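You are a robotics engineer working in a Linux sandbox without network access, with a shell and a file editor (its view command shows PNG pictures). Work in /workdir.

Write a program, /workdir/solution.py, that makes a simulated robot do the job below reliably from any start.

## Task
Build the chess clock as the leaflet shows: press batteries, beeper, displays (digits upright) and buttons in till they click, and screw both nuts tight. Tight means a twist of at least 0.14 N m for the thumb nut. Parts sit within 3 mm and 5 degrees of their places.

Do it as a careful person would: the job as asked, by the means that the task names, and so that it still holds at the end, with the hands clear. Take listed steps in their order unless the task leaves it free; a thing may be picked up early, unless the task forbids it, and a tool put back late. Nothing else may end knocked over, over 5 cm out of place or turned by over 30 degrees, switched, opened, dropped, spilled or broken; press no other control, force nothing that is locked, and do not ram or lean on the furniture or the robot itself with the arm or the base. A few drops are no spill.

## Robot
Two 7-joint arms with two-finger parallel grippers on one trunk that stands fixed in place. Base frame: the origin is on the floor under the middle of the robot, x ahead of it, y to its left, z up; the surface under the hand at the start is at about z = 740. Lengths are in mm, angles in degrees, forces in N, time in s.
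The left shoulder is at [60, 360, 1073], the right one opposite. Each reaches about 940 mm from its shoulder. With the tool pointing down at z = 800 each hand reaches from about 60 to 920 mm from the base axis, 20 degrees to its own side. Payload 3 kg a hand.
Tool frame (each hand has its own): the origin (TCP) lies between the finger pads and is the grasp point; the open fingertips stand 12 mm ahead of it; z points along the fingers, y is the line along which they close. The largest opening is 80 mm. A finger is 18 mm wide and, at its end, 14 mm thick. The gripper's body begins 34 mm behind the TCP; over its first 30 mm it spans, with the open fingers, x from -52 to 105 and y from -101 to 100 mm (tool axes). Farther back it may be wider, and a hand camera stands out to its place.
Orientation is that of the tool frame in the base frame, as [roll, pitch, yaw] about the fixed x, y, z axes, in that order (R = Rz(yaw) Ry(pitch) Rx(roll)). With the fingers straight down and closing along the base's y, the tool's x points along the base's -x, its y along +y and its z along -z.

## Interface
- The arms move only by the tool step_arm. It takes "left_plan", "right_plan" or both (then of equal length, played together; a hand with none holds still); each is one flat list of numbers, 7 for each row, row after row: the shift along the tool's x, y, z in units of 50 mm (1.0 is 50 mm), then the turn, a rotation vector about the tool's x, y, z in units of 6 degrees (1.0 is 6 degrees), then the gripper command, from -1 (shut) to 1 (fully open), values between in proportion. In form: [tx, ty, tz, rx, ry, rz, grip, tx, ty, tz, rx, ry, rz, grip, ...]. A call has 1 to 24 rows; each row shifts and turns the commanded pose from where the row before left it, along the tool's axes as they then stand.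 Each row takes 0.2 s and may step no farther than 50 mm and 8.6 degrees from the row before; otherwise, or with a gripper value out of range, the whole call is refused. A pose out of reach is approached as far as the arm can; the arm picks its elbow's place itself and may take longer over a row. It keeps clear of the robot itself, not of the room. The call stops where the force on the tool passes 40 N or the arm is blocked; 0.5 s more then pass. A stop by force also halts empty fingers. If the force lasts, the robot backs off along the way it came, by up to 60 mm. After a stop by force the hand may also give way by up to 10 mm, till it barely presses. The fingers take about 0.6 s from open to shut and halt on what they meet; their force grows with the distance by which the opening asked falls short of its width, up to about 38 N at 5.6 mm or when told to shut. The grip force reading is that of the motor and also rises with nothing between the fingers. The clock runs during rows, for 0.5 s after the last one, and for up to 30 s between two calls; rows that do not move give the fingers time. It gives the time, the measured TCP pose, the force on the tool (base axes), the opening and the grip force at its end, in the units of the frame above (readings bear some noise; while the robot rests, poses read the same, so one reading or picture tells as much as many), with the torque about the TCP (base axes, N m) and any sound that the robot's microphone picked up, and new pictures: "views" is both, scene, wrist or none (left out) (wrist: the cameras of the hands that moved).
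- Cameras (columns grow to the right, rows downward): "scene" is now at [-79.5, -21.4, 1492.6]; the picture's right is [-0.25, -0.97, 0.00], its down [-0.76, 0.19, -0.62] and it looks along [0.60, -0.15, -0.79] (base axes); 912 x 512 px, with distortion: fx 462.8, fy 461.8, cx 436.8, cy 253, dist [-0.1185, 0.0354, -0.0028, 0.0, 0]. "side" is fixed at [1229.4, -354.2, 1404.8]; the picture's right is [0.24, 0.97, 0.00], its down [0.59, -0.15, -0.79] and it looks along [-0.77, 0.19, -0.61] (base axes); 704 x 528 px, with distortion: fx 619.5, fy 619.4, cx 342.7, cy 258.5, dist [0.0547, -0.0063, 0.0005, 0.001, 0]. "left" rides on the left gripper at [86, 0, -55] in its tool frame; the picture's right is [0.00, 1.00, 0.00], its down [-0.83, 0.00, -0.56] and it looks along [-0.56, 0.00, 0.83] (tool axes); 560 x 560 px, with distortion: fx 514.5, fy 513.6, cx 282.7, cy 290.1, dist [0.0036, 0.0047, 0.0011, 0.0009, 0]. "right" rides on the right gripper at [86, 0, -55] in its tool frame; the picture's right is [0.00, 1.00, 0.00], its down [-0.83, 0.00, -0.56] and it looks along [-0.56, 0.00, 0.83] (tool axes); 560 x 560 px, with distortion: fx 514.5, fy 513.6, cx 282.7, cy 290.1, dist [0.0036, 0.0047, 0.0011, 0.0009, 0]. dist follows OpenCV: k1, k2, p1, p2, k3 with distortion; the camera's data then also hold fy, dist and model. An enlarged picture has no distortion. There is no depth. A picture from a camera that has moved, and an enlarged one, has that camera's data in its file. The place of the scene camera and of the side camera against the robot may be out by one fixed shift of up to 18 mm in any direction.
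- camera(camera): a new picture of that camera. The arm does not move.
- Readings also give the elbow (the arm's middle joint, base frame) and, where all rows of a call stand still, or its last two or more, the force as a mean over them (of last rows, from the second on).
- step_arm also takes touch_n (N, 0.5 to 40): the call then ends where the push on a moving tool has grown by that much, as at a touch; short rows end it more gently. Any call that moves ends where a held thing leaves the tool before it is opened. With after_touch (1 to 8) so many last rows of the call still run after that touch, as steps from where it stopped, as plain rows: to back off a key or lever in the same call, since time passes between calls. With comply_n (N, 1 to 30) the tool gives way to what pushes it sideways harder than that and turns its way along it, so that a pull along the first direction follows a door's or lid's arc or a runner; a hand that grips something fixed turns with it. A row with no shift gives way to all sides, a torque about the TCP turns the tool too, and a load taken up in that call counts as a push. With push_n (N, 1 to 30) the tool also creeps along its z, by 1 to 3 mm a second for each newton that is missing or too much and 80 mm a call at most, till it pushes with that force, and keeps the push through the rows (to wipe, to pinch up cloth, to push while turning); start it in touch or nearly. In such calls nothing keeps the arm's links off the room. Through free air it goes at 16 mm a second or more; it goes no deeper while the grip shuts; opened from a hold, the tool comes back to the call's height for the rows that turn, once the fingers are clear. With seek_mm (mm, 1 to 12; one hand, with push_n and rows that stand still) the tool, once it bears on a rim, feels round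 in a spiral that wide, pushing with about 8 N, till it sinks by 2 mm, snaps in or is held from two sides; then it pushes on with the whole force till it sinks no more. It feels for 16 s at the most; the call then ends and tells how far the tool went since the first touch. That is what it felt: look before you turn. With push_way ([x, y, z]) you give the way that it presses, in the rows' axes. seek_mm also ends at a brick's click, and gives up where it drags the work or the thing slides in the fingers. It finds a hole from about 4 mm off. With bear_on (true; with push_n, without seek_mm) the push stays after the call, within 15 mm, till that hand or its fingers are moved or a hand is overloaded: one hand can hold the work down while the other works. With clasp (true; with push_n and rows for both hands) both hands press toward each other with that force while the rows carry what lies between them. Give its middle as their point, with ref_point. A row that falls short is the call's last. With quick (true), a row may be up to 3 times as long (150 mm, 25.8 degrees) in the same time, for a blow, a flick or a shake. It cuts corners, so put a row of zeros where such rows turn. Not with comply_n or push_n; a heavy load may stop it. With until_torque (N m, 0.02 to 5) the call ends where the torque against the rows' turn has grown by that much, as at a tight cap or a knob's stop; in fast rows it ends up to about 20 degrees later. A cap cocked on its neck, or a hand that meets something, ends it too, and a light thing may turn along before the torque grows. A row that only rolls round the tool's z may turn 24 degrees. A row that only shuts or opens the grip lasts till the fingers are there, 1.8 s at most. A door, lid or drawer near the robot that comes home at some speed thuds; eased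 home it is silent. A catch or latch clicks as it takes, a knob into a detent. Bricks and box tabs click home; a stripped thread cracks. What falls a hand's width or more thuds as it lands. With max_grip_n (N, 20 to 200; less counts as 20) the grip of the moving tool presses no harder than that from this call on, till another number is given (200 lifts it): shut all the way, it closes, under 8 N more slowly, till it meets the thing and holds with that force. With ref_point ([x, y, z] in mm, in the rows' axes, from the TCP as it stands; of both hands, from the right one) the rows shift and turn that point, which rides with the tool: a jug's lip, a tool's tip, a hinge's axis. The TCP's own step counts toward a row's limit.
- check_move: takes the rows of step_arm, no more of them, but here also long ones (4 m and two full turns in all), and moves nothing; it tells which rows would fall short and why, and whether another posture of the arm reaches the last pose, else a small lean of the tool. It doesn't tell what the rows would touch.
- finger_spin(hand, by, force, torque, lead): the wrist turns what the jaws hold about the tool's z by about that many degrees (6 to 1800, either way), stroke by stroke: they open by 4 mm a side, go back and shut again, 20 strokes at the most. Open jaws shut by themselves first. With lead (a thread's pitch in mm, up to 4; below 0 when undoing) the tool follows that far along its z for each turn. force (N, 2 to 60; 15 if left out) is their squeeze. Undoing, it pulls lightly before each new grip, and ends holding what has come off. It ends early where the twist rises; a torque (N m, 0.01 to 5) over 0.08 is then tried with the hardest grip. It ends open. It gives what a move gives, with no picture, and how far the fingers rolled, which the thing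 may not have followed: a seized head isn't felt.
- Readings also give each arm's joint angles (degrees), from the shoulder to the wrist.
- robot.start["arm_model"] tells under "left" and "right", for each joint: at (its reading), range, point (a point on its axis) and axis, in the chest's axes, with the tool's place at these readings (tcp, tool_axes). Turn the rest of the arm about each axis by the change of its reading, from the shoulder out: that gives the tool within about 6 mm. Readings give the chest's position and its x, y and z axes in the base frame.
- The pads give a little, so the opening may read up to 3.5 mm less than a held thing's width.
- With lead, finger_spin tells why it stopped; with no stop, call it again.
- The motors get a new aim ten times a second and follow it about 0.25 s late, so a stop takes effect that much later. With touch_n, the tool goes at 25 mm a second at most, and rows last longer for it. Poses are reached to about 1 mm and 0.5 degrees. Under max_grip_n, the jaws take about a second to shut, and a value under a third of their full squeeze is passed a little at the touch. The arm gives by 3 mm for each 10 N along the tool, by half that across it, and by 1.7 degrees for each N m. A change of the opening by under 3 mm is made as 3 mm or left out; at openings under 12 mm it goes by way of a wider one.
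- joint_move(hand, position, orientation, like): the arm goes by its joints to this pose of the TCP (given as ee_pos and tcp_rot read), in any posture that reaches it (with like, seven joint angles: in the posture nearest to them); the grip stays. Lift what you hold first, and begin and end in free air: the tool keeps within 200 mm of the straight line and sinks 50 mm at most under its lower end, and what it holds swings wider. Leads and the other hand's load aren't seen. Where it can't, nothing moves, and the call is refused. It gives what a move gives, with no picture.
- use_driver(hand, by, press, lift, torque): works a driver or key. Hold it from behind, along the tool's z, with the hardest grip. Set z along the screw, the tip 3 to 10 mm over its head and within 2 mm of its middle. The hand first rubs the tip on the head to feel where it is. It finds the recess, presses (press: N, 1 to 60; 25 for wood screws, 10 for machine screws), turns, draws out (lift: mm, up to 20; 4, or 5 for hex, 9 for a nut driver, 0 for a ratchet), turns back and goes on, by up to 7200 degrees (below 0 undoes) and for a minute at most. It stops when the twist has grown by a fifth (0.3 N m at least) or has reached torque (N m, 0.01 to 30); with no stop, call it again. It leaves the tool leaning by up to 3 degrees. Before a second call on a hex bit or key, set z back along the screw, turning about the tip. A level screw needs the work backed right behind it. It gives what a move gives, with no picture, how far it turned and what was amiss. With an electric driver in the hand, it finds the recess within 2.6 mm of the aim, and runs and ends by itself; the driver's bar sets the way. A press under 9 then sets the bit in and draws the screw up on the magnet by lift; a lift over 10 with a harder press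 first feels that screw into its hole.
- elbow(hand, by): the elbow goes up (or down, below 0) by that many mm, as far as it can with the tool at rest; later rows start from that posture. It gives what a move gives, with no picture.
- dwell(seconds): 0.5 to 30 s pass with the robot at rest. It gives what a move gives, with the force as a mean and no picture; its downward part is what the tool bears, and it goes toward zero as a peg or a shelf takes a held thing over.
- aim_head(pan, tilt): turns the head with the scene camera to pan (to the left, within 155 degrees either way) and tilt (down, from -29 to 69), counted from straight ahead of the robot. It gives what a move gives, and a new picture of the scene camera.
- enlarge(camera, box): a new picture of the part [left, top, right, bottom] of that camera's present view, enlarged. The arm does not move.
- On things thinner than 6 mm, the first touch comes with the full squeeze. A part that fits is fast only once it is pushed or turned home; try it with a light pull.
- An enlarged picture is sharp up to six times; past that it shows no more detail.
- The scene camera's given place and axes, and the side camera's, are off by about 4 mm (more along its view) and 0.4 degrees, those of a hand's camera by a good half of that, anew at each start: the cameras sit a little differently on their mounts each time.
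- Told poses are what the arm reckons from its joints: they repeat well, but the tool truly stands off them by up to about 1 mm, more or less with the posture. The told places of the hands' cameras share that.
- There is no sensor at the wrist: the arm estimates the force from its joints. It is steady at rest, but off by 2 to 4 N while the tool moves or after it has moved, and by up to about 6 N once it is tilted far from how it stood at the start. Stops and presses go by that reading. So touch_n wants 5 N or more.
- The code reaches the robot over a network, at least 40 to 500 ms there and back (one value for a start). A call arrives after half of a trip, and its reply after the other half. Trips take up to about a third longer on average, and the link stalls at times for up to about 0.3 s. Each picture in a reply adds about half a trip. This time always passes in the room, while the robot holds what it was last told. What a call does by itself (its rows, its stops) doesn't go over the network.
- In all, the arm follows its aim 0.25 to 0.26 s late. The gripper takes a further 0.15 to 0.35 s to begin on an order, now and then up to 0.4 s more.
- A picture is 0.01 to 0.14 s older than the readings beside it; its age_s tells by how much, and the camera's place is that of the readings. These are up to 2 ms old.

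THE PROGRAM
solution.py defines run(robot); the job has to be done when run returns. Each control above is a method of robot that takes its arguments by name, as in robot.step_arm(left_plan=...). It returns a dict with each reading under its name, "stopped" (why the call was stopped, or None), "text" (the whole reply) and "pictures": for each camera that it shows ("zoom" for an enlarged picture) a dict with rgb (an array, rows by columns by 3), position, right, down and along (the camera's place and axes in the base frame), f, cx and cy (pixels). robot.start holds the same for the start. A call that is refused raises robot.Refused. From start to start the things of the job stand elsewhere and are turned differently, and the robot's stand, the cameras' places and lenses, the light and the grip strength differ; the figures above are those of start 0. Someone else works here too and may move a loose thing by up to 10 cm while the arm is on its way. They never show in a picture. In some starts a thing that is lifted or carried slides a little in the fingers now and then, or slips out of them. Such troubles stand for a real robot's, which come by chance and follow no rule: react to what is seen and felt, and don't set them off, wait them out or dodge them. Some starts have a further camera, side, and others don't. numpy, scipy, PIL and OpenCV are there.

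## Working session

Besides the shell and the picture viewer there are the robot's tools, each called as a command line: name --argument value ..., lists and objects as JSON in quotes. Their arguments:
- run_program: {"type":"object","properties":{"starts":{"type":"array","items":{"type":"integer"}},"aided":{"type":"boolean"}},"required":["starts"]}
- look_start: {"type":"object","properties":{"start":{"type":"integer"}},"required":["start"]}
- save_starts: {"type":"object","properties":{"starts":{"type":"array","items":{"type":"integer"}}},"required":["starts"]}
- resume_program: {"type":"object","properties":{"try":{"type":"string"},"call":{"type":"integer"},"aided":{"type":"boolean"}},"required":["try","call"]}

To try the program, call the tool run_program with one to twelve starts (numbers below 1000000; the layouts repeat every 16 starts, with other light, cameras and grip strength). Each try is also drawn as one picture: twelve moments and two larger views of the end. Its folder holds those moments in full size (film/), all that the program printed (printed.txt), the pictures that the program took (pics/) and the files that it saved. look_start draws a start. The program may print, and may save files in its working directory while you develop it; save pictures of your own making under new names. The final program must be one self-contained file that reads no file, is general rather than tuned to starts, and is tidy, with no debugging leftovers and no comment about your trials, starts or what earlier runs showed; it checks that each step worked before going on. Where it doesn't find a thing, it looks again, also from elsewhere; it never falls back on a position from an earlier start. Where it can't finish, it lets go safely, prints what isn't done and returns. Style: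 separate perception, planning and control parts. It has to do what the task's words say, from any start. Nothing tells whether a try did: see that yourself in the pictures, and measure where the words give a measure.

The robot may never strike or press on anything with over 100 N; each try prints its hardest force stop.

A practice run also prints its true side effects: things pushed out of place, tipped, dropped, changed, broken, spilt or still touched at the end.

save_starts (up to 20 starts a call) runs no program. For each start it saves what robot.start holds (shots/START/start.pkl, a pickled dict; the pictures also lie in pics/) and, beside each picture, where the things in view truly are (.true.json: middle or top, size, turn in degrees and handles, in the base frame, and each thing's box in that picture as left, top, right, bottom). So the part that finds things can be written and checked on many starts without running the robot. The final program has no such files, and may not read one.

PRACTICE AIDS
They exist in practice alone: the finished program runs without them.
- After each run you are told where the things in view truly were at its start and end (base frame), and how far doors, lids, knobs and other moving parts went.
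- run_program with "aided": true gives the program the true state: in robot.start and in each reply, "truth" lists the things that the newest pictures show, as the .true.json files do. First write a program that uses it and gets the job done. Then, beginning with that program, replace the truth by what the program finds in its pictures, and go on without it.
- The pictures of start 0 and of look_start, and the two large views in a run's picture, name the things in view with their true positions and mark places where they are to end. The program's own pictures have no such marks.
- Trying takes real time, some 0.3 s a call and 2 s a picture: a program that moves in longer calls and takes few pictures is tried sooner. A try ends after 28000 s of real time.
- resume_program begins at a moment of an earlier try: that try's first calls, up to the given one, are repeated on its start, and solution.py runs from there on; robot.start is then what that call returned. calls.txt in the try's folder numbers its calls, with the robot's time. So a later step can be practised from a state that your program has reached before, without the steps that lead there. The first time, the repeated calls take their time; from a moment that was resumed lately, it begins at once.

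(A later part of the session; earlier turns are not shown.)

run_program --starts '[2071,2072,2074,2075,2076,2077,2078,2079,2080,2081,2082,2083]'

```text
start 2071: the program ran to its end; ended at 2281 s after 1031 calls; force stops 0; side effects: none; picture: runs/070_start2071/film.png
truly, at the start (base frame, mm): clock case middle [725.0, 7.0, 764.0], turned -90.0 degrees; circuit board middle [738.0, 198.0, 763.0], turned -67.0 degrees; rocker bar middle [672.0, -180.0, 760.0], turned -90.0 degrees; clock cover middle [877.0, -284.0, 754.0], turned -22.0 degrees; white plunger middle [813.0, -111.0, 758.0], turned 172.0 degrees; black plunger middle [857.0, -135.0, 758.0], turned 147.0 degrees; battery middle [586.0, 404.0, 747.0], turned -18.0 degrees; battery middle [594.0, 242.0, 755.0], turned 49.0 degrees; beeper middle [630.0, -11.0, 747.0], turned -134.0 degrees; clock display middle [839.0, 238.0, 747.0], turned -75.0 degrees; clock display middle [534.0, 194.0, 747.0], turned -105.0 degrees; push button middle [825.0, -49.0, 746.0], turned 12.0 degrees; push button middle [616.0, -61.0, 746.0], turned -1.0 degrees; push button middle [574.0, 5.0, 746.0], turned -136.0 degrees; push button middle [622.0, 31.0, 746.0], turned 13.0 degrees; thumb nut middle [628.0, -312.0, 755.0], turned -54.0 degrees
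truly, at the end (base frame, mm): clock case middle [623.0, 17.0, 764.0], turned -16.0 degrees; circuit board middle [619.0, 4.0, 770.0], turned -16.0 degrees; rocker bar middle [632.0, 49.0, 770.0], turned -16.0 degrees; clock cover middle [623.0, 17.0, 780.0], turned -17.0 degrees; white plunger middle [876.0, -44.0, 749.0], turned 138.0 degrees; black plunger middle [857.0, -135.0, 758.0], turned 147.0 degrees; battery middle [581.0, 15.0, 755.0], turned -17.0 degrees; battery middle [657.0, -7.0, 755.0], turned 163.0 degrees; beeper middle [619.0, 4.0, 753.0], turned -120.0 degrees; clock display middle [663.0, 4.0, 773.0], turned -16.0 degrees; clock display middle [582.0, 27.0, 773.0], turned -16.0 degrees; push button middle [626.0, -17.0, 777.0], turned -153.0 degrees; push button middle [651.0, -24.0, 777.0], turned -54.0 degrees; push button middle [576.0, -2.0, 777.0], turned 110.0 degrees; push button middle [601.0, -10.0, 777.0], turned -111.0 degrees; thumb nut middle [544.0, 7.0, 788.0], turned -6.0 degrees
Setback: the right arm was stopped: stopped in row 13 (right hand): the held thing left the tool; the commanded pose is now the measured one.
Setback: the white plunger is out of reach.
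Setback: the white plunger is out of reach.
Setback: the white plunger is out of reach.
Setback: the white plunger is out of reach.
Setback: the white plunger is out of reach.
Setback: the white plunger is out of reach.
Setback: the white plunger is out of reach.
Setback: the white plunger is out of reach.
Setback: the white plunger is out of reach.
Setback: the white plunger is out of reach.
Setback: the white plunger is out of reach.
Setback: the white plunger is out of reach.
Setback: the white plunger is out of reach.
Setback: the white plunger is out of reach.
Setback: the white plunger is out of reach.
Setback: the white plunger is out of reach.
Setback: the white plunger is out of reach.
Setback: the white plunger is out of reach.
Setback: the white plunger is out of reach.
Setback: the white plunger is out of reach.
Not done: put the white plunger in; put the black plunger in.

start 2072: the program ran to its end; ended at 1973 s after 962 calls; force stops 0; side effects: none; picture: runs/070_start2072/film.png
truly, at the start (base frame, mm): clock case middle [801.0, 42.0, 764.0], turned -89.0 degrees; circuit board middle [609.0, 403.0, 757.0], turned 166.0 degrees; rocker bar middle [682.0, -83.0, 760.0], turned -91.0 degrees; clock cover middle [817.0, -204.0, 754.0], turned -110.0 degrees; white plunger middle [628.0, -160.0, 766.0], turned 104.0 degrees; black plunger middle [658.0, 151.0, 758.0], turned -2.0 degrees; battery middle [869.0, 219.0, 747.0], turned -107.0 degrees; battery middle [524.0, 189.0, 747.0], turned 102.0 degrees; beeper middle [712.0, 117.0, 747.0], turned -83.0 degrees; clock display middle [577.0, 43.0, 747.0], turned 19.0 degrees; clock display middle [588.0, 237.0, 754.0], turned -131.0 degrees; push button middle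 [650.0, -18.0, 754.0], turned -142.0 degrees; push button middle [677.0, 44.0, 746.0], turned -42.0 degrees; push button middle [683.0, -356.0, 746.0], turned -103.0 degrees; push button middle [653.0, -267.0, 754.0], turned 164.0 degrees; thumb nut middle [623.0, -317.0, 747.0], turned 123.0 degrees
truly, at the end (base frame, mm): clock case middle [583.0, 88.0, 764.0], turned -88.0 degrees; circuit board middle [569.0, 88.0, 770.0], turned -88.0 degrees; rocker bar middle [617.0, 89.0, 770.0], turned -88.0 degrees; clock cover middle [583.0, 89.0, 780.0], turned -88.0 degrees; white plunger middle [615.0, 140.0, 793.0], turned 137.0 degrees; black plunger middle [619.0, 40.0, 794.0], turned 149.0 degrees; battery middle [570.0, 47.0, 755.0], turned 92.0 degrees; battery middle [567.0, 127.0, 755.0], turned 92.0 degrees; beeper middle [569.0, 87.0, 753.0], turned -110.0 degrees; clock display middle [579.0, 130.0, 773.0], turned -88.0 degrees; clock display middle [582.0, 46.0, 773.0], turned -88.0 degrees; push button middle [550.0, 100.0, 777.0], turned -121.0 degrees; push button middle [551.0, 74.0, 777.0], turned 137.0 degrees; push button middle [549.0, 126.0, 777.0], turned 0.0 degrees; push button middle [552.0, 48.0, 777.0], turned -115.0 degrees; thumb nut middle [553.0, 14.0, 788.0], turned 139.0 degrees
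The chess clock is built.

start 2074: the program ran to its end; ended at 1899 s after 886 calls; force stops 0; side effects: none; picture: runs/070_start2074/film.png
truly, at the start (base frame, mm): clock case middle [660.0, -30.0, 764.0], turned -90.0 degrees; circuit board middle [789.0, 167.0, 752.0], turned 78.0 degrees; rocker bar middle [609.0, -219.0, 760.0], turned -91.0 degrees; clock cover middle [802.0, -305.0, 754.0], turned -106.0 degrees; white plunger middle [569.0, -235.0, 766.0], turned -15.0 degrees; black plunger middle [618.0, -482.0, 758.0], turned -115.0 degrees; battery middle [613.0, 137.0, 754.0], turned -96.0 degrees; battery middle [654.0, 142.0, 755.0], turned 76.0 degrees; beeper middle [756.0, 344.0, 755.0], turned 22.0 degrees; clock display middle [509.0, 187.0, 747.0], turned -106.0 degrees; clock display middle [761.0, -64.0, 747.0], turned 167.0 degrees; push button middle [573.0, 96.0, 746.0], turned -101.0 degrees; push button middle [628.0, -324.0, 754.0], turned 89.0 degrees; push button middle [737.0, -168.0, 746.0], turned -58.0 degrees; push button middle [699.0, -150.0, 746.0], turned 120.0 degrees; thumb nut middle [561.0, -97.0, 747.0], turned -134.0 degrees
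truly, at the end (base frame, mm): clock case middle [660.0, -32.0, 764.0], turned -90.0 degrees; circuit board middle [646.0, -32.0, 770.0], turned -90.0 degrees; rocker bar middle [694.0, -31.0, 770.0], turned -90.0 degrees; clock cover middle [660.0, -31.0, 780.0], turned -90.0 degrees; white plunger middle [695.0, 19.0, 793.0], turned 0.0 degrees; black plunger middle [695.0, -81.0, 794.0], turned -70.0 degrees; battery middle [646.0, -72.0, 755.0], turned -90.0 degrees; battery middle [646.0, 8.0, 755.0], turned 90.0 degrees; beeper middle [646.0, -32.0, 753.0], turned -38.0 degrees; clock display middle [657.0, 10.0, 773.0], turned -90.0 degrees; clock display middle [658.0, -74.0, 773.0], turned -90.0 degrees; push button middle [627.0, 7.0, 777.0], turned 3.0 degrees; push button middle [628.0, -71.0, 777.0], turned -164.0 degrees; push button middle [628.0, -45.0, 777.0], turned -46.0 degrees; push button middle [628.0, -19.0, 777.0], turned -134.0 degrees; thumb nut middle [628.0, -105.0, 788.0], turned -134.0 degrees
Setback: the left arm was stopped: stopped in row 5 (left hand): the held thing left the tool; the commanded pose is now the measured one.
The chess clock is built.

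start 2075: the program ran to its end; ended at 1893 s after 886 calls; force stops 0; side effects: none; picture: runs/070_start2075/film.png
truly, at the start (base frame, mm): clock case middle [553.0, -18.0, 764.0], turned 177.0 degrees; circuit board middle [728.0, 108.0, 747.0], turned -110.0 degrees; rocker bar middle [572.0, -180.0, 760.0], turned -90.0 degrees; clock cover middle [705.0, -201.0, 754.0], turned -95.0 degrees; white plunger middle [651.0, -331.0, 758.0], turned 138.0 degrees; black plunger middle [802.0, -255.0, 758.0], turned 166.0 degrees; battery middle [617.0, 401.0, 755.0], turned -25.0 degrees; battery middle [528.0, 306.0, 755.0], turned -14.0 degrees; beeper middle [597.0, 102.0, 747.0], turned -93.0 degrees; clock display middle [753.0, 279.0, 751.0], turned 139.0 degrees; clock display middle [519.0, 171.0, 752.0], turned -124.0 degrees; push button middle [529.0, 103.0, 746.0], turned -177.0 degrees; push button middle [440.0, -223.0, 746.0], turned 153.0 degrees; push button middle [533.0, -438.0, 746.0], turned 171.0 degrees; push button middle [436.0, -161.0, 746.0], turned -89.0 degrees; thumb nut middle [621.0, -334.0, 750.0], turned -91.0 degrees
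truly, at the end (base frame, mm): clock case middle [549.0, -14.0, 764.0], turned 176.0 degrees; circuit board middle [550.0, 1.0, 770.0], turned 176.0 degrees; rocker bar middle [546.0, -47.0, 770.0], turned 175.0 degrees; clock cover middle [549.0, -13.0, 780.0], turned 176.0 degrees; white plunger middle [597.0, -50.0, 793.0], turned 179.0 degrees; black plunger middle [497.0, -42.0, 794.0], turned -169.0 degrees; battery middle [510.0, 3.0, 755.0], turned -4.0 degrees; battery middle [590.0, -3.0, 755.0], turned -4.0 degrees; beeper middle [550.0, 0.0, 753.0], turned -19.0 degrees; clock display middle [591.0, -14.0, 773.0], turned 176.0 degrees; clock display middle [507.0, -8.0, 773.0], turned 176.0 degrees; push button middle [590.0, 16.0, 777.0], turned 89.0 degrees; push button middle [513.0, 22.0, 777.0], turned 126.0 degrees; push button middle [564.0, 18.0, 777.0], turned -50.0 degrees; push button middle [538.0, 20.0, 777.0], turned -105.0 degrees; thumb nut middle [478.0, 24.0, 788.0], turned 15.0 degrees
The chess clock is built.

start 2076: the program ran to its end; ended at 1588 s after 841 calls; force stops 0; side effects: none; picture: runs/070_start2076/film.png
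truly, at the start (base frame, mm): clock case middle [656.0, 73.0, 764.0], turned 1.0 degrees; circuit board middle [759.0, 212.0, 759.0], turned -141.0 degrees; rocker bar middle [622.0, -180.0, 760.0], turned -90.0 degrees; clock cover middle [774.0, -167.0, 754.0], turned -172.0 degrees; white plunger middle [734.0, -281.0, 758.0], turned 66.0 degrees; black plunger middle [552.0, -52.0, 758.0], turned -75.0 degrees; battery middle [494.0, 320.0, 747.0], turned 157.0 degrees; battery middle [697.0, -47.0, 747.0], turned -12.0 degrees; beeper middle [515.0, 97.0, 747.0], turned -55.0 degrees; clock display middle [502.0, 183.0, 747.0], turned 122.0 degrees; clock display middle [645.0, 402.0, 747.0], turned -94.0 degrees; push button middle [814.0, 73.0, 746.0], turned 152.0 degrees; push button middle [763.0, -25.0, 746.0], turned 102.0 degrees; push button middle [532.0, -175.0, 754.0], turned -97.0 degrees; push button middle [633.0, -466.0, 746.0], turned -150.0 degrees; thumb nut middle [526.0, -434.0, 747.0], turned 122.0 degrees
truly, at the end (base frame, mm): clock case middle [657.0, 68.0, 764.0], turned 1.0 degrees; circuit board middle [657.0, 53.0, 770.0], turned 1.0 degrees; rocker bar middle [656.0, 102.0, 770.0], turned 1.0 degrees; clock cover middle [657.0, 68.0, 780.0], turned 1.0 degrees; white plunger middle [607.0, 101.0, 794.0], turned 112.0 degrees; black plunger middle [707.0, 103.0, 793.0], turned -43.0 degrees; battery middle [617.0, 53.0, 755.0], turned -179.0 degrees; battery middle [697.0, 55.0, 755.0], turned 1.0 degrees; beeper middle [657.0, 54.0, 753.0], turned 17.0 degrees; clock display middle [615.0, 64.0, 773.0], turned 1.0 degrees; clock display middle [699.0, 66.0, 773.0], turned 1.0 degrees; push button middle [697.0, 36.0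, 777.0], turned 91.0 degrees; push button middle [619.0, 34.0, 777.0], turned -89.0 degrees; push button middle [645.0, 35.0, 777.0], turned -44.0 degrees; push button middle [671.0, 35.0, 777.0], turned -134.0 degrees; thumb nut middle [730.0, 37.0, 788.0], turned 109.0 degrees
Setback: the left arm was stopped: stopped in row 13 (left hand): the held thing left the tool; the commanded pose is now the measured one.
The chess clock is built.

start 2077: the program ran to its end; ended at 2072 s after 886 calls; force stops 0; side effects: none; picture: runs/070_start2077/film.png
truly, at the start (base frame, mm): clock case middle [633.0, 39.0, 764.0], turned -91.0 degrees; circuit board middle [671.0, 227.0, 762.0], turned 85.0 degrees; rocker bar middle [566.0, -158.0, 760.0], turned -88.0 degrees; clock cover middle [704.0, -198.0, 754.0], turned -97.0 degrees; white plunger middle [787.0, -369.0, 758.0], turned 93.0 degrees; black plunger middle [560.0, -394.0, 758.0], turned 17.0 degrees; battery middle [516.0, 447.0, 747.0], turned 17.0 degrees; battery middle [491.0, 196.0, 755.0], turned 162.0 degrees; beeper middle [434.0, 228.0, 747.0], turned 69.0 degrees; clock display middle [521.0, 64.0, 747.0], turned 103.0 degrees; clock display middle [460.0, 106.0, 747.0], turned -90.0 degrees; push button middle [754.0, 78.0, 746.0], turned -82.0 degrees; push button middle [468.0, 17.0, 746.0], turned -54.0 degrees; push button middle [591.0, -249.0, 754.0], turned -102.0 degrees; push button middle [528.0, -124.0, 754.0], turned -60.0 degrees; thumb nut middle [425.0, -372.0, 747.0], turned -2.0 degrees
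truly, at the end (base frame, mm): clock case middle [635.0, 36.0, 764.0], turned -90.0 degrees; circuit board middle [622.0, 36.0, 770.0], turned -89.0 degrees; rocker bar middle [670.0, 36.0, 770.0], turned -90.0 degrees; clock cover middle [636.0, 37.0, 780.0], turned -90.0 degrees; white plunger middle [670.0, 88.0, 793.0], turned 139.0 degrees; black plunger middle [670.0, -13.0, 794.0], turned 47.0 degrees; battery middle [621.0, 76.0, 755.0], turned -90.0 degrees; battery middle [621.0, -4.0, 755.0], turned 90.0 degrees; beeper middle [621.0, 36.0, 753.0], turned 54.0 degrees; clock display middle [634.0, -6.0, 773.0], turned -89.0 degrees; clock display middle [633.0, 78.0, 773.0], turned -89.0 degrees; push button middle [604.0, -3.0, 777.0], turned -9.0 degrees; push button middle [603.0, 75.0, 777.0], turned -1.0 degrees; push button middle [604.0, 23.0, 777.0], turned -41.0 degrees; push button middle [603.0, 49.0, 777.0], turned 50.0 degrees; thumb nut middle [604.0, -37.0, 788.0], turned -7.0 degrees
The chess clock is built.

start 2078: the program ran to its end; ended at 1923 s after 883 calls; force stops 0; side effects: none; picture: runs/070_start2078/film.png
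truly, at the start (base frame, mm): clock case middle [635.0, 66.0, 764.0], turned 11.0 degrees; circuit board middle [777.0, 283.0, 752.0], turned -90.0 degrees; rocker bar middle [622.0, -180.0, 760.0], turned -90.0 degrees; clock cover middle [850.0, -320.0, 754.0], turned -26.0 degrees; white plunger middle [522.0, -186.0, 766.0], turned -169.0 degrees; black plunger middle [523.0, -350.0, 766.0], turned 7.0 degrees; battery middle [497.0, 176.0, 747.0], turned -136.0 degrees; battery middle [609.0, 396.0, 755.0], turned 170.0 degrees; beeper middle [563.0, -51.0, 747.0], turned -42.0 degrees; clock display middle [498.0, 258.0, 747.0], turned -130.0 degrees; clock display middle [600.0, 222.0, 755.0], turned -6.0 degrees; push button middle [783.0, -87.0, 746.0], turned 10.0 degrees; push button middle [513.0, -17.0, 746.0], turned -111.0 degrees; push button middle [517.0, -64.0, 746.0], turned 178.0 degrees; push button middle [537.0, -112.0, 754.0], turned -69.0 degrees; thumb nut middle [775.0, -196.0, 747.0], turned -120.0 degrees
truly, at the end (base frame, mm): clock case middle [634.0, 64.0, 764.0], turned 10.0 degrees; circuit board middle [637.0, 51.0, 770.0], turned 11.0 degrees; rocker bar middle [628.0, 98.0, 770.0], turned 10.0 degrees; clock cover middle [635.0, 65.0, 780.0], turned 10.0 degrees; white plunger middle [580.0, 90.0, 794.0], turned -144.0 degrees; black plunger middle [679.0, 107.0, 793.0], turned 48.0 degrees; battery middle [598.0, 43.0, 755.0], turned 11.0 degrees; battery middle [676.0, 58.0, 755.0], turned -170.0 degrees; beeper middle [637.0, 51.0, 753.0], turned -90.0 degrees; clock display middle [593.0, 55.0, 773.0], turned 11.0 degrees; clock display middle [676.0, 70.0, 773.0], turned 11.0 degrees; push button middle [627.0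, 31.0, 777.0], turned -32.0 degrees; push button middle [602.0, 26.0, 777.0], turned 103.0 degrees; push button middle [653.0, 36.0, 777.0], turned -127.0 degrees; push button middle [678.0, 40.0, 777.0], turned 9.0 degrees; thumb nut middle [568.0, 20.0, 788.0], turned -157.0 degrees
Setback: the rocker bar cannot be put in as it is held.
The chess clock is built.

start 2079: the program ran to its end; ended at 1961 s after 907 calls; force stops 0; side effects: none; picture: runs/070_start2079/film.png
truly, at the start (base frame, mm): clock case middle [671.0, 12.0, 764.0], turned -178.0 degrees; circuit board middle [719.0, 171.0, 759.0], turned -59.0 degrees; rocker bar middle [586.0, -163.0, 760.0], turned -91.0 degrees; clock cover middle [724.0, -242.0, 754.0], turned -90.0 degrees; white plunger middle [458.0, -210.0, 758.0], turned 103.0 degrees; black plunger middle [563.0, -431.0, 758.0], turned -92.0 degrees; battery middle [454.0, 116.0, 747.0], turned -116.0 degrees; battery middle [526.0, 38.0, 747.0], turned -136.0 degrees; beeper middle [559.0, 329.0, 755.0], turned 164.0 degrees; clock display middle [522.0, 249.0, 755.0], turned -91.0 degrees; clock display middle [581.0, 414.0, 747.0], turned -19.0 degrees; push button middle [462.0, 242.0, 746.0], turned -125.0 degrees; push button middle [553.0, -111.0, 754.0], turned -19.0 degrees; push button middle [736.0, -399.0, 746.0], turned -2.0 degrees; push button middle [450.0, -36.0, 746.0], turned 74.0 degrees; thumb nut middle [662.0, -119.0, 747.0], turned 177.0 degrees
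truly, at the end (base frame, mm): clock case middle [670.0, 10.0, 764.0], turned -176.0 degrees; circuit board middle [669.0, 23.0, 770.0], turned -176.0 degrees; rocker bar middle [673.0, -25.0, 770.0], turned -176.0 degrees; clock cover middle [671.0, 10.0, 780.0], turned -176.0 degrees; white plunger middle [724.0, -20.0, 793.0], turned 122.0 degrees; black plunger middle [625.0, -28.0, 794.0], turned -42.0 degrees; battery middle [629.0, 21.0, 755.0], turned 4.0 degrees; battery middle [709.0, 26.0, 755.0], turned 4.0 degrees; beeper middle [669.0, 24.0, 753.0], turned -163.0 degrees; clock display middle [628.0, 8.0, 773.0], turned -176.0 degrees; clock display middle [712.0, 15.0, 773.0], turned -176.0 degrees; push button middle [655.0, 40.0, 777.0], turned 48.0 degrees; push button middle [629.0, 38.0, 777.0], turned 2.0 degrees; push button middle [707.0, 44.0, 777.0], turned -85.0 degrees; push button middle [681.0, 42.0, 777.0], turned 142.0 degrees; thumb nut middle [595.0, 37.0, 788.0], turned 110.0 degrees
Setback: the left arm was stopped: stopped in row 5 (left hand): the held thing left the tool; the commanded pose is now the measured one.
Setback: the left arm was stopped: stopped in row 4 (left hand): the held thing left the tool; the commanded pose is now the measured one.
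Setback: the right arm was stopped: stopped in row 4 (right hand): the held thing left the tool; the commanded pose is now the measured one.
The chess clock is built.

start 2080: the program ran to its end; ended at 2259 s after 1090 calls; force stops 0; side effects: none; picture: runs/070_start2080/film.png
truly, at the start (base frame, mm): clock case middle [690.0, -85.0, 764.0], turned 90.0 degrees; circuit board middle [441.0, 133.0, 755.0], turned 103.0 degrees; rocker bar middle [522.0, -280.0, 760.0], turned -90.0 degrees; clock cover middle [676.0, -288.0, 754.0], turned -74.0 degrees; white plunger middle [454.0, -529.0, 758.0], turned -108.0 degrees; black plunger middle [568.0, -211.0, 758.0], turned 171.0 degrees; battery middle [553.0, -32.0, 747.0], turned 137.0 degrees; battery middle [554.0, -147.0, 747.0], turned -3.0 degrees; beeper middle [495.0, -6.0, 747.0], turned 149.0 degrees; clock display middle [470.0, 251.0, 757.0], turned 166.0 degrees; clock display middle [586.0, 266.0, 758.0], turned 41.0 degrees; push button middle [511.0, -112.0, 746.0], turned -17.0 degrees; push button middle [397.0, -384.0, 746.0], turned -87.0 degrees; push button middle [443.0, -345.0, 754.0], turned -89.0 degrees; push button middle [613.0, -414.0, 746.0], turned 67.0 degrees; thumb nut middle [419.0, -121.0, 747.0], turned 83.0 degrees
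truly, at the end (base frame, mm): clock case middle [688.0, -87.0, 764.0], turned 89.0 degrees; circuit board middle [702.0, -87.0, 770.0], turned 89.0 degrees; rocker bar middle [654.0, -86.0, 770.0], turned -90.0 degrees; clock cover middle [688.0, -86.0, 780.0], turned 89.0 degrees; white plunger middle [653.0, -135.0, 794.0], turned -49.0 degrees; black plunger middle [654.0, -35.0, 793.0], turned -175.0 degrees; battery middle [701.0, -127.0, 755.0], turned 89.0 degrees; battery middle [703.0, -47.0, 755.0], turned 89.0 degrees; beeper middle [702.0, -87.0, 753.0], turned 147.0 degrees; clock display middle [689.0, -129.0, 773.0], turned 89.0 degrees; clock display middle [690.0, -45.0, 773.0], turned 89.0 degrees; push button middle [720.0, -126.0, 777.0], turned 0.0 degrees; push button middle [720.0, -48.0, 777.0], turned 164.0 degrees; push button middle [720.0, -74.0, 777.0], turned -39.0 degrees; push button middle [720.0, -100.0, 777.0], turned -103.0 degrees; thumb nut middle [721.0, -15.0, 788.0], turned 57.0 degrees
Setback: the left display does not go in.
Setback: the right arm was stopped: stopped in row 4 (right hand): the held thing left the tool; the commanded pose is now the measured one.
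Setback: the right arm was stopped: stopped in row 6 (right hand): the held thing left the tool; the commanded pose is now the measured one.
Setback: the right arm was stopped: stopped in row 23 (right hand): the held thing left the tool; the commanded pose is now the measured one.
Setback: the right arm was stopped: stopped in row 4 (right hand): the held thing left the tool; the commanded pose is now the measured one.
The chess clock is built.

start 2081: the program ran to its end; ended at 1806 s after 843 calls; force stops 0; side effects: none; picture: runs/070_start2081/film.png
truly, at the start (base frame, mm): clock case middle [532.0, -36.0, 764.0], turned -176.0 degrees; circuit board middle [637.0, 248.0, 764.0], turned -94.0 degrees; rocker bar middle [522.0, -230.0, 760.0], turned -90.0 degrees; clock cover middle [725.0, -368.0, 754.0], turned -12.0 degrees; white plunger middle [598.0, -189.0, 758.0], turned -109.0 degrees; black plunger middle [429.0, -455.0, 758.0], turned -79.0 degrees; battery middle [601.0, 67.0, 747.0], turned 17.0 degrees; battery middle [406.0, -5.0, 747.0], turned 121.0 degrees; beeper middle [574.0, 185.0, 755.0], turned -108.0 degrees; clock display middle [531.0, 265.0, 760.0], turned -55.0 degrees; clock display middle [667.0, -79.0, 747.0], turned -112.0 degrees; push button middle [532.0, -459.0, 746.0], turned -120.0 degrees; push button middle [526.0, 64.0, 746.0], turned -156.0 degrees; push button middle [485.0, -456.0, 746.0], turned 55.0 degrees; push button middle [408.0, -505.0, 746.0], turned 171.0 degrees; thumb nut middle [604.0, -484.0, 747.0], turned -163.0 degrees
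truly, at the end (base frame, mm): clock case middle [530.0, -39.0, 764.0], turned -175.0 degrees; circuit board middle [529.0, -24.0, 770.0], turned -175.0 degrees; rocker bar middle [533.0, -72.0, 770.0], turned -175.0 degrees; clock cover middle [530.0, -39.0, 780.0], turned -175.0 degrees; white plunger middle [583.0, -68.0, 793.0], turned -90.0 degrees; black plunger middle [483.0, -77.0, 793.0], turned -29.0 degrees; battery middle [489.0, -28.0, 755.0], turned -175.0 degrees; battery middle [568.0, -22.0, 755.0], turned 5.0 degrees; beeper middle [529.0, -25.0, 753.0], turned 92.0 degrees; clock display middle [572.0, -33.0, 773.0], turned -175.0 degrees; clock display middle [489.0, -40.0, 773.0], turned -175.0 degrees; push button middle [567.0, -3.0, 777.0], turned -82.0 degrees; push button middle [515.0, -7.0, 777.0], turned 50.0 degrees; push button middle [541.0, -5.0, 777.0], turned -38.0 degrees; push button middle [489.0, -10.0, 777.0], turned -127.0 degrees; thumb nut middle [600.0, -1.0, 788.0], turned -168.0 degrees
Setback: the battery is not where it was.
The chess clock is built.

start 2082: the program ran to its end; ended at 2694 s after 1155 calls; force stops 0; side effects: none; picture: runs/070_start2082/film.png
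truly, at the start (base frame, mm): clock case middle [790.0, -53.0, 764.0], turned -90.0 degrees; circuit board middle [846.0, 225.0, 753.0], turned -174.0 degrees; rocker bar middle [672.0, -280.0, 760.0], turned -90.0 degrees; clock cover middle [838.0, -382.0, 754.0], turned 37.0 degrees; white plunger middle [604.0, -532.0, 758.0], turned -100.0 degrees; black plunger middle [836.0, -245.0, 758.0], turned -58.0 degrees; battery middle [677.0, 29.0, 747.0], turned -177.0 degrees; battery middle [562.0, 32.0, 747.0], turned 160.0 degrees; beeper middle [697.0, -18.0, 747.0], turned -23.0 degrees; clock display middle [583.0, -85.0, 747.0], turned 78.0 degrees; clock display middle [694.0, -152.0, 747.0], turned 40.0 degrees; push button middle [532.0, -428.0, 746.0], turned 120.0 degrees; push button middle [616.0, -161.0, 746.0], turned -18.0 degrees; push button middle [627.0, -238.0, 754.0], turned -147.0 degrees; push button middle [754.0, -220.0, 746.0], turned 133.0 degrees; thumb nut middle [645.0, -36.0, 747.0], turned 122.0 degrees
truly, at the end (base frame, mm): clock case middle [655.0, -34.0, 764.0], turned -87.0 degrees; circuit board middle [640.0, -35.0, 770.0], turned -87.0 degrees; rocker bar middle [689.0, -32.0, 770.0], turned -88.0 degrees; clock cover middle [655.0, -35.0, 780.0], turned -87.0 degrees; white plunger middle [687.0, 16.0, 794.0], turned -49.0 degrees; black plunger middle [691.0, -83.0, 793.0], turned -25.0 degrees; battery middle [639.0, 5.0, 755.0], turned 92.0 degrees; battery middle [642.0, -75.0, 755.0], turned 93.0 degrees; beeper middle [641.0, -35.0, 753.0], turned 104.0 degrees; clock display middle [650.0, 7.0, 773.0], turned -87.0 degrees; clock display middle [654.0, -77.0, 773.0], turned -87.0 degrees; push button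 middle [623.0, -49.0, 777.0], turned -31.0 degrees; push button middle [624.0, -75.0, 777.0], turned -4.0 degrees; push button middle [622.0, -23.0, 777.0], turned -132.0 degrees; push button middle [621.0, 3.0, 777.0], turned 4.0 degrees; thumb nut middle [619.0, 37.0, 788.0], turned 63.0 degrees
Setback: the right arm was stopped: stopped in row 1 (right hand): the held thing left the tool; the commanded pose is now the measured one.
Setback: the right arm was stopped: stopped in row 14 (right hand): the held thing left the tool; the commanded pose is now the measured one.
Setback: the right arm was stopped: stopped in row 24 (right hand): the held thing left the tool; the commanded pose is now the measured one.
Setback: the left arm was stopped: stopped in row 4 (left hand): the held thing left the tool; the commanded pose is now the measured one.
The chess clock is built.

start 2083: the program ran to its end; ended at 1907 s after 946 calls; force stops 0; side effects: none; picture: runs/070_start2083/film.png
truly, at the start (base frame, mm): clock case middle [746.0, -32.0, 764.0], turned -89.0 degrees; circuit board middle [648.0, 426.0, 756.0], turned -82.0 degrees; rocker bar middle [622.0, -180.0, 760.0], turned -90.0 degrees; clock cover middle [752.0, -234.0, 754.0], turned 108.0 degrees; white plunger middle [476.0, -236.0, 758.0], turned 15.0 degrees; black plunger middle [648.0, -370.0, 766.0], turned -95.0 degrees; battery middle [563.0, 125.0, 747.0], turned -77.0 degrees; battery middle [667.0, 108.0, 747.0], turned -19.0 degrees; beeper middle [506.0, -59.0, 747.0], turned -112.0 degrees; clock display middle [509.0, 386.0, 755.0], turned -18.0 degrees; clock display middle [729.0, 222.0, 752.0], turned 147.0 degrees; push button middle [728.0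, 112.0, 746.0], turned 170.0 degrees; push button middle [588.0, 20.0, 746.0], turned -116.0 degrees; push button middle [484.0, 75.0, 746.0], turned 125.0 degrees; push button middle [835.0, -85.0, 746.0], turned -35.0 degrees; thumb nut middle [586.0, -22.0, 747.0], turned 154.0 degrees
truly, at the end (base frame, mm): clock case middle [623.0, -15.0, 764.0], turned 179.0 degrees; circuit board middle [624.0, -1.0, 770.0], turned 179.0 degrees; rocker bar middle [623.0, -48.0, 770.0], turned 179.0 degrees; clock cover middle [623.0, -15.0, 780.0], turned 179.0 degrees; white plunger middle [673.0, -49.0, 794.0], turned 29.0 degrees; black plunger middle [573.0, -48.0, 793.0], turned -50.0 degrees; battery middle [663.0, -2.0, 755.0], turned -1.0 degrees; battery middle [583.0, -1.0, 755.0], turned -1.0 degrees; beeper middle [623.0, -1.0, 753.0], turned -143.0 degrees; clock display middle [666.0, -13.0, 773.0], turned 179.0 degrees; clock display middle [582.0, -12.0, 773.0], turned 179.0 degrees; push button middle [611.0, 18.0, 777.0], turned 44.0 degrees; push button middle [637.0, 17.0, 777.0], turned 154.0 degrees; push button middle [663.0, 17.0, 777.0], turned -92.0 degrees; push button middle [585.0, 18.0, 777.0], turned -48.0 degrees; thumb nut middle [551.0, 18.0, 788.0], turned 159.0 degrees
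Setback: there is no room to look at the display.
The chess clock is built.
```

```bash
cd /workdir && ls runs | tail -30 && wc -l solution.py && cmp solution.py tmp/final_v16.py && echo same && cat tmp/j69.py | head -60
```

```text
068_start2056
068_start2057
068_start2058
068_start2060
068_start2061
068_start2063
069_start2044
069_start2045
069_start2046
069_start2047
069_start2048
069_start2049
069_start2050
069_start2051
069_start2068
069_start2069
069_start2070
069_start2073
070_start2071
070_start2072
070_start2074
070_start2075
070_start2076
070_start2077
070_start2078
070_start2079
070_start2080
070_start2081
070_start2082
070_start2083
2881 solution.py
same
import numpy as np
N=['board','rocker','cover','white','black','bat','bat','beeper','disp','disp','btn','btn','btn','btn','nut']
T={'board':[(0,-14,770)],'rocker':[(0,34,770)],'cover':[(0,0,780)],'white':[(-50,34,793.5)],'black':[(50,34,793.5)],'bat':[(-40,-14,755),(40,-14,755)],'beeper':[(0,-14,753)],'disp':[(-42,-2,773),(42,-2,773)],'btn':[(x,-32,777) for x in(-39,-13,13,39)],'nut':[(-73,-32,788),(73,-32,788)]}
D="""2044 657 70 2|658 56 770 2|656 103 770 2|657 70 780 2|607 103 794|707 105 793|697 57 755 -178|617 54 755 -178|657 56 753|699 69 773 2|615 67 773 2|697 39 777|619 37 777|645 38 777|671 39 777|731 40 788
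2045 634 38 -91|620 38 770 -91|667 37 770 -91|634 38 780 -91|670 87 794|668 -12 793|619 -2 755 89|621 78 755 89|620 38 753|631 -5 773 -91|633 79 773 -91|602 25 777|603 77 777|601 -1 777|602 51 777|601 -35 788
2046 635 64 9|637 50 770 9|630 97 770 -171|636 64 780 9|582 91 794|680 106 793|598 44 755 9|677 56 755 9|637 50 753|594 55 773 9|677 68 773 9|627 30 777|601 26 777|653 34 777|678 38 777|568 22 788
2047 671 13 -177|670 27 770 -177|672 -20 770 -177|671 14 780 -177|722 -18 794|623 -22 793|630 25 755 2|710 29 755 3|670 27 753|629 13 773 -177|713 17 773 -177|656 44 777|630 43 777|708 47 777|682 46 777|596 41 788
2048 694 -84 90|709 -84 770 90|661 -84 770 -90|695 -83 780 90|661 -133 794|662 -33 793|708 -124 755 90|708 -44 755 90|708 -84 753|696 -126 773 90|697 -42 773 90|727 -123 777|727 -45 777|727 -71 777|727 -97 777|727 -11 788
2049 531 -37 -176|530 -22 770 -175|534 -70 770 -176|532 -36 780 -176|584 -65 794|485 -73 793|490 -26 755 5|570 -20 755 4|530 -23 753|573 -31 773 -175|489 -38 773 -175|568 -1 777|516 -5 777|542 -3 777|490 -8 777|601 1 788
2050 594 -35 -91|579 -34 770 -91|628 -35 770 -91|594 -34 780 -91|629 17 793|628 -84 794|579 -74 755 89|580 6 755 89|580 -34 753|592 8 773 -90|591 -76 773 -91|561 -72 777|561 -20 777|561 -46 777|562 6 777|563 39 788
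2051 619 -15 -180|619 -1 770 180|619 -48 770 180|618 -14 780 180|668 -48 794|568 -48 793|659 -1 755 0|579 -1 755 0|619 -1 753|577 -13 773 180|661 -13 773 180|606 17 777|632 17 777|658 17 777|580 17 777|546 17 788
2068 604 -30 -88|590 -30 770 -88|638 -28 770 -88|604 -30 780 -88|637 21 794|641 -79 793|591 -70 755 -88|588 10 755 92|590 -30 753|604 -72 773 -88|600 12 773 -88|573 -70 777|570 8 777|572 -44 777|571 -18 777|575 -104 788
2069 582 -99 -88|569 -100 770 -88|616 -99 770 -88|583 -100 780 -89|615 -49 794|617 -149 793|567 -60 755 91|569 -140 755 91|568 -100 753|582 -141 773 -88|580 -57 773 -88|551 -113 777|550 -87 777|550 -61 777|552 -139 777|552 -173 788
2070 515 -151 -76|501 -154 770 -77|547 -142 770 -76|515 -150 780 -76|537 -94 794|561 -191 793|491 -115 755 104|510 -193 755 -76|501 -154 753|523 -192 773 -77|503 -110 773 -77|493 -196 777|475 -120 777|481 -145 777|487 -170 777|466 -87 788
2073 653 -67 77|667 -71 770 77|620 -60 770 -103|653 -67 780 77|609 -108 794|632 -10 793|657 -110 755 77|676 -32 755 77|666 -71 753|664 -27 773 77|646 -109 773 77|693 -37 777|675 -113 777|687 -62 777|681 -87 777|701 -4 788"""
for l in D.split('\n'):
    P=[[float(x) for x in s.split()] for s in l.split('|')]; st,cx,cy,a=P[0]; r=np.radians(a); R=np.array([[np.cos(r),np.sin(r)],[-np.sin(r),np.cos(r)]]); w=[]
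    for n,p in zip(N,P[1:]):
        q=np.r_[R@(np.array(p[:2])-[cx,cy]),p[2]]; per={'bat':180,'rocker':180}.get(n,360)
        w.append((round(float(min(np.linalg.norm(q-t) for t in T[n])),1),abs((p[3]-a+per/2)%per-per/2) if len(p)>3 else 0,n))
    print(int(st),max(w),'worst turn',max(x[1] for x in w))
```

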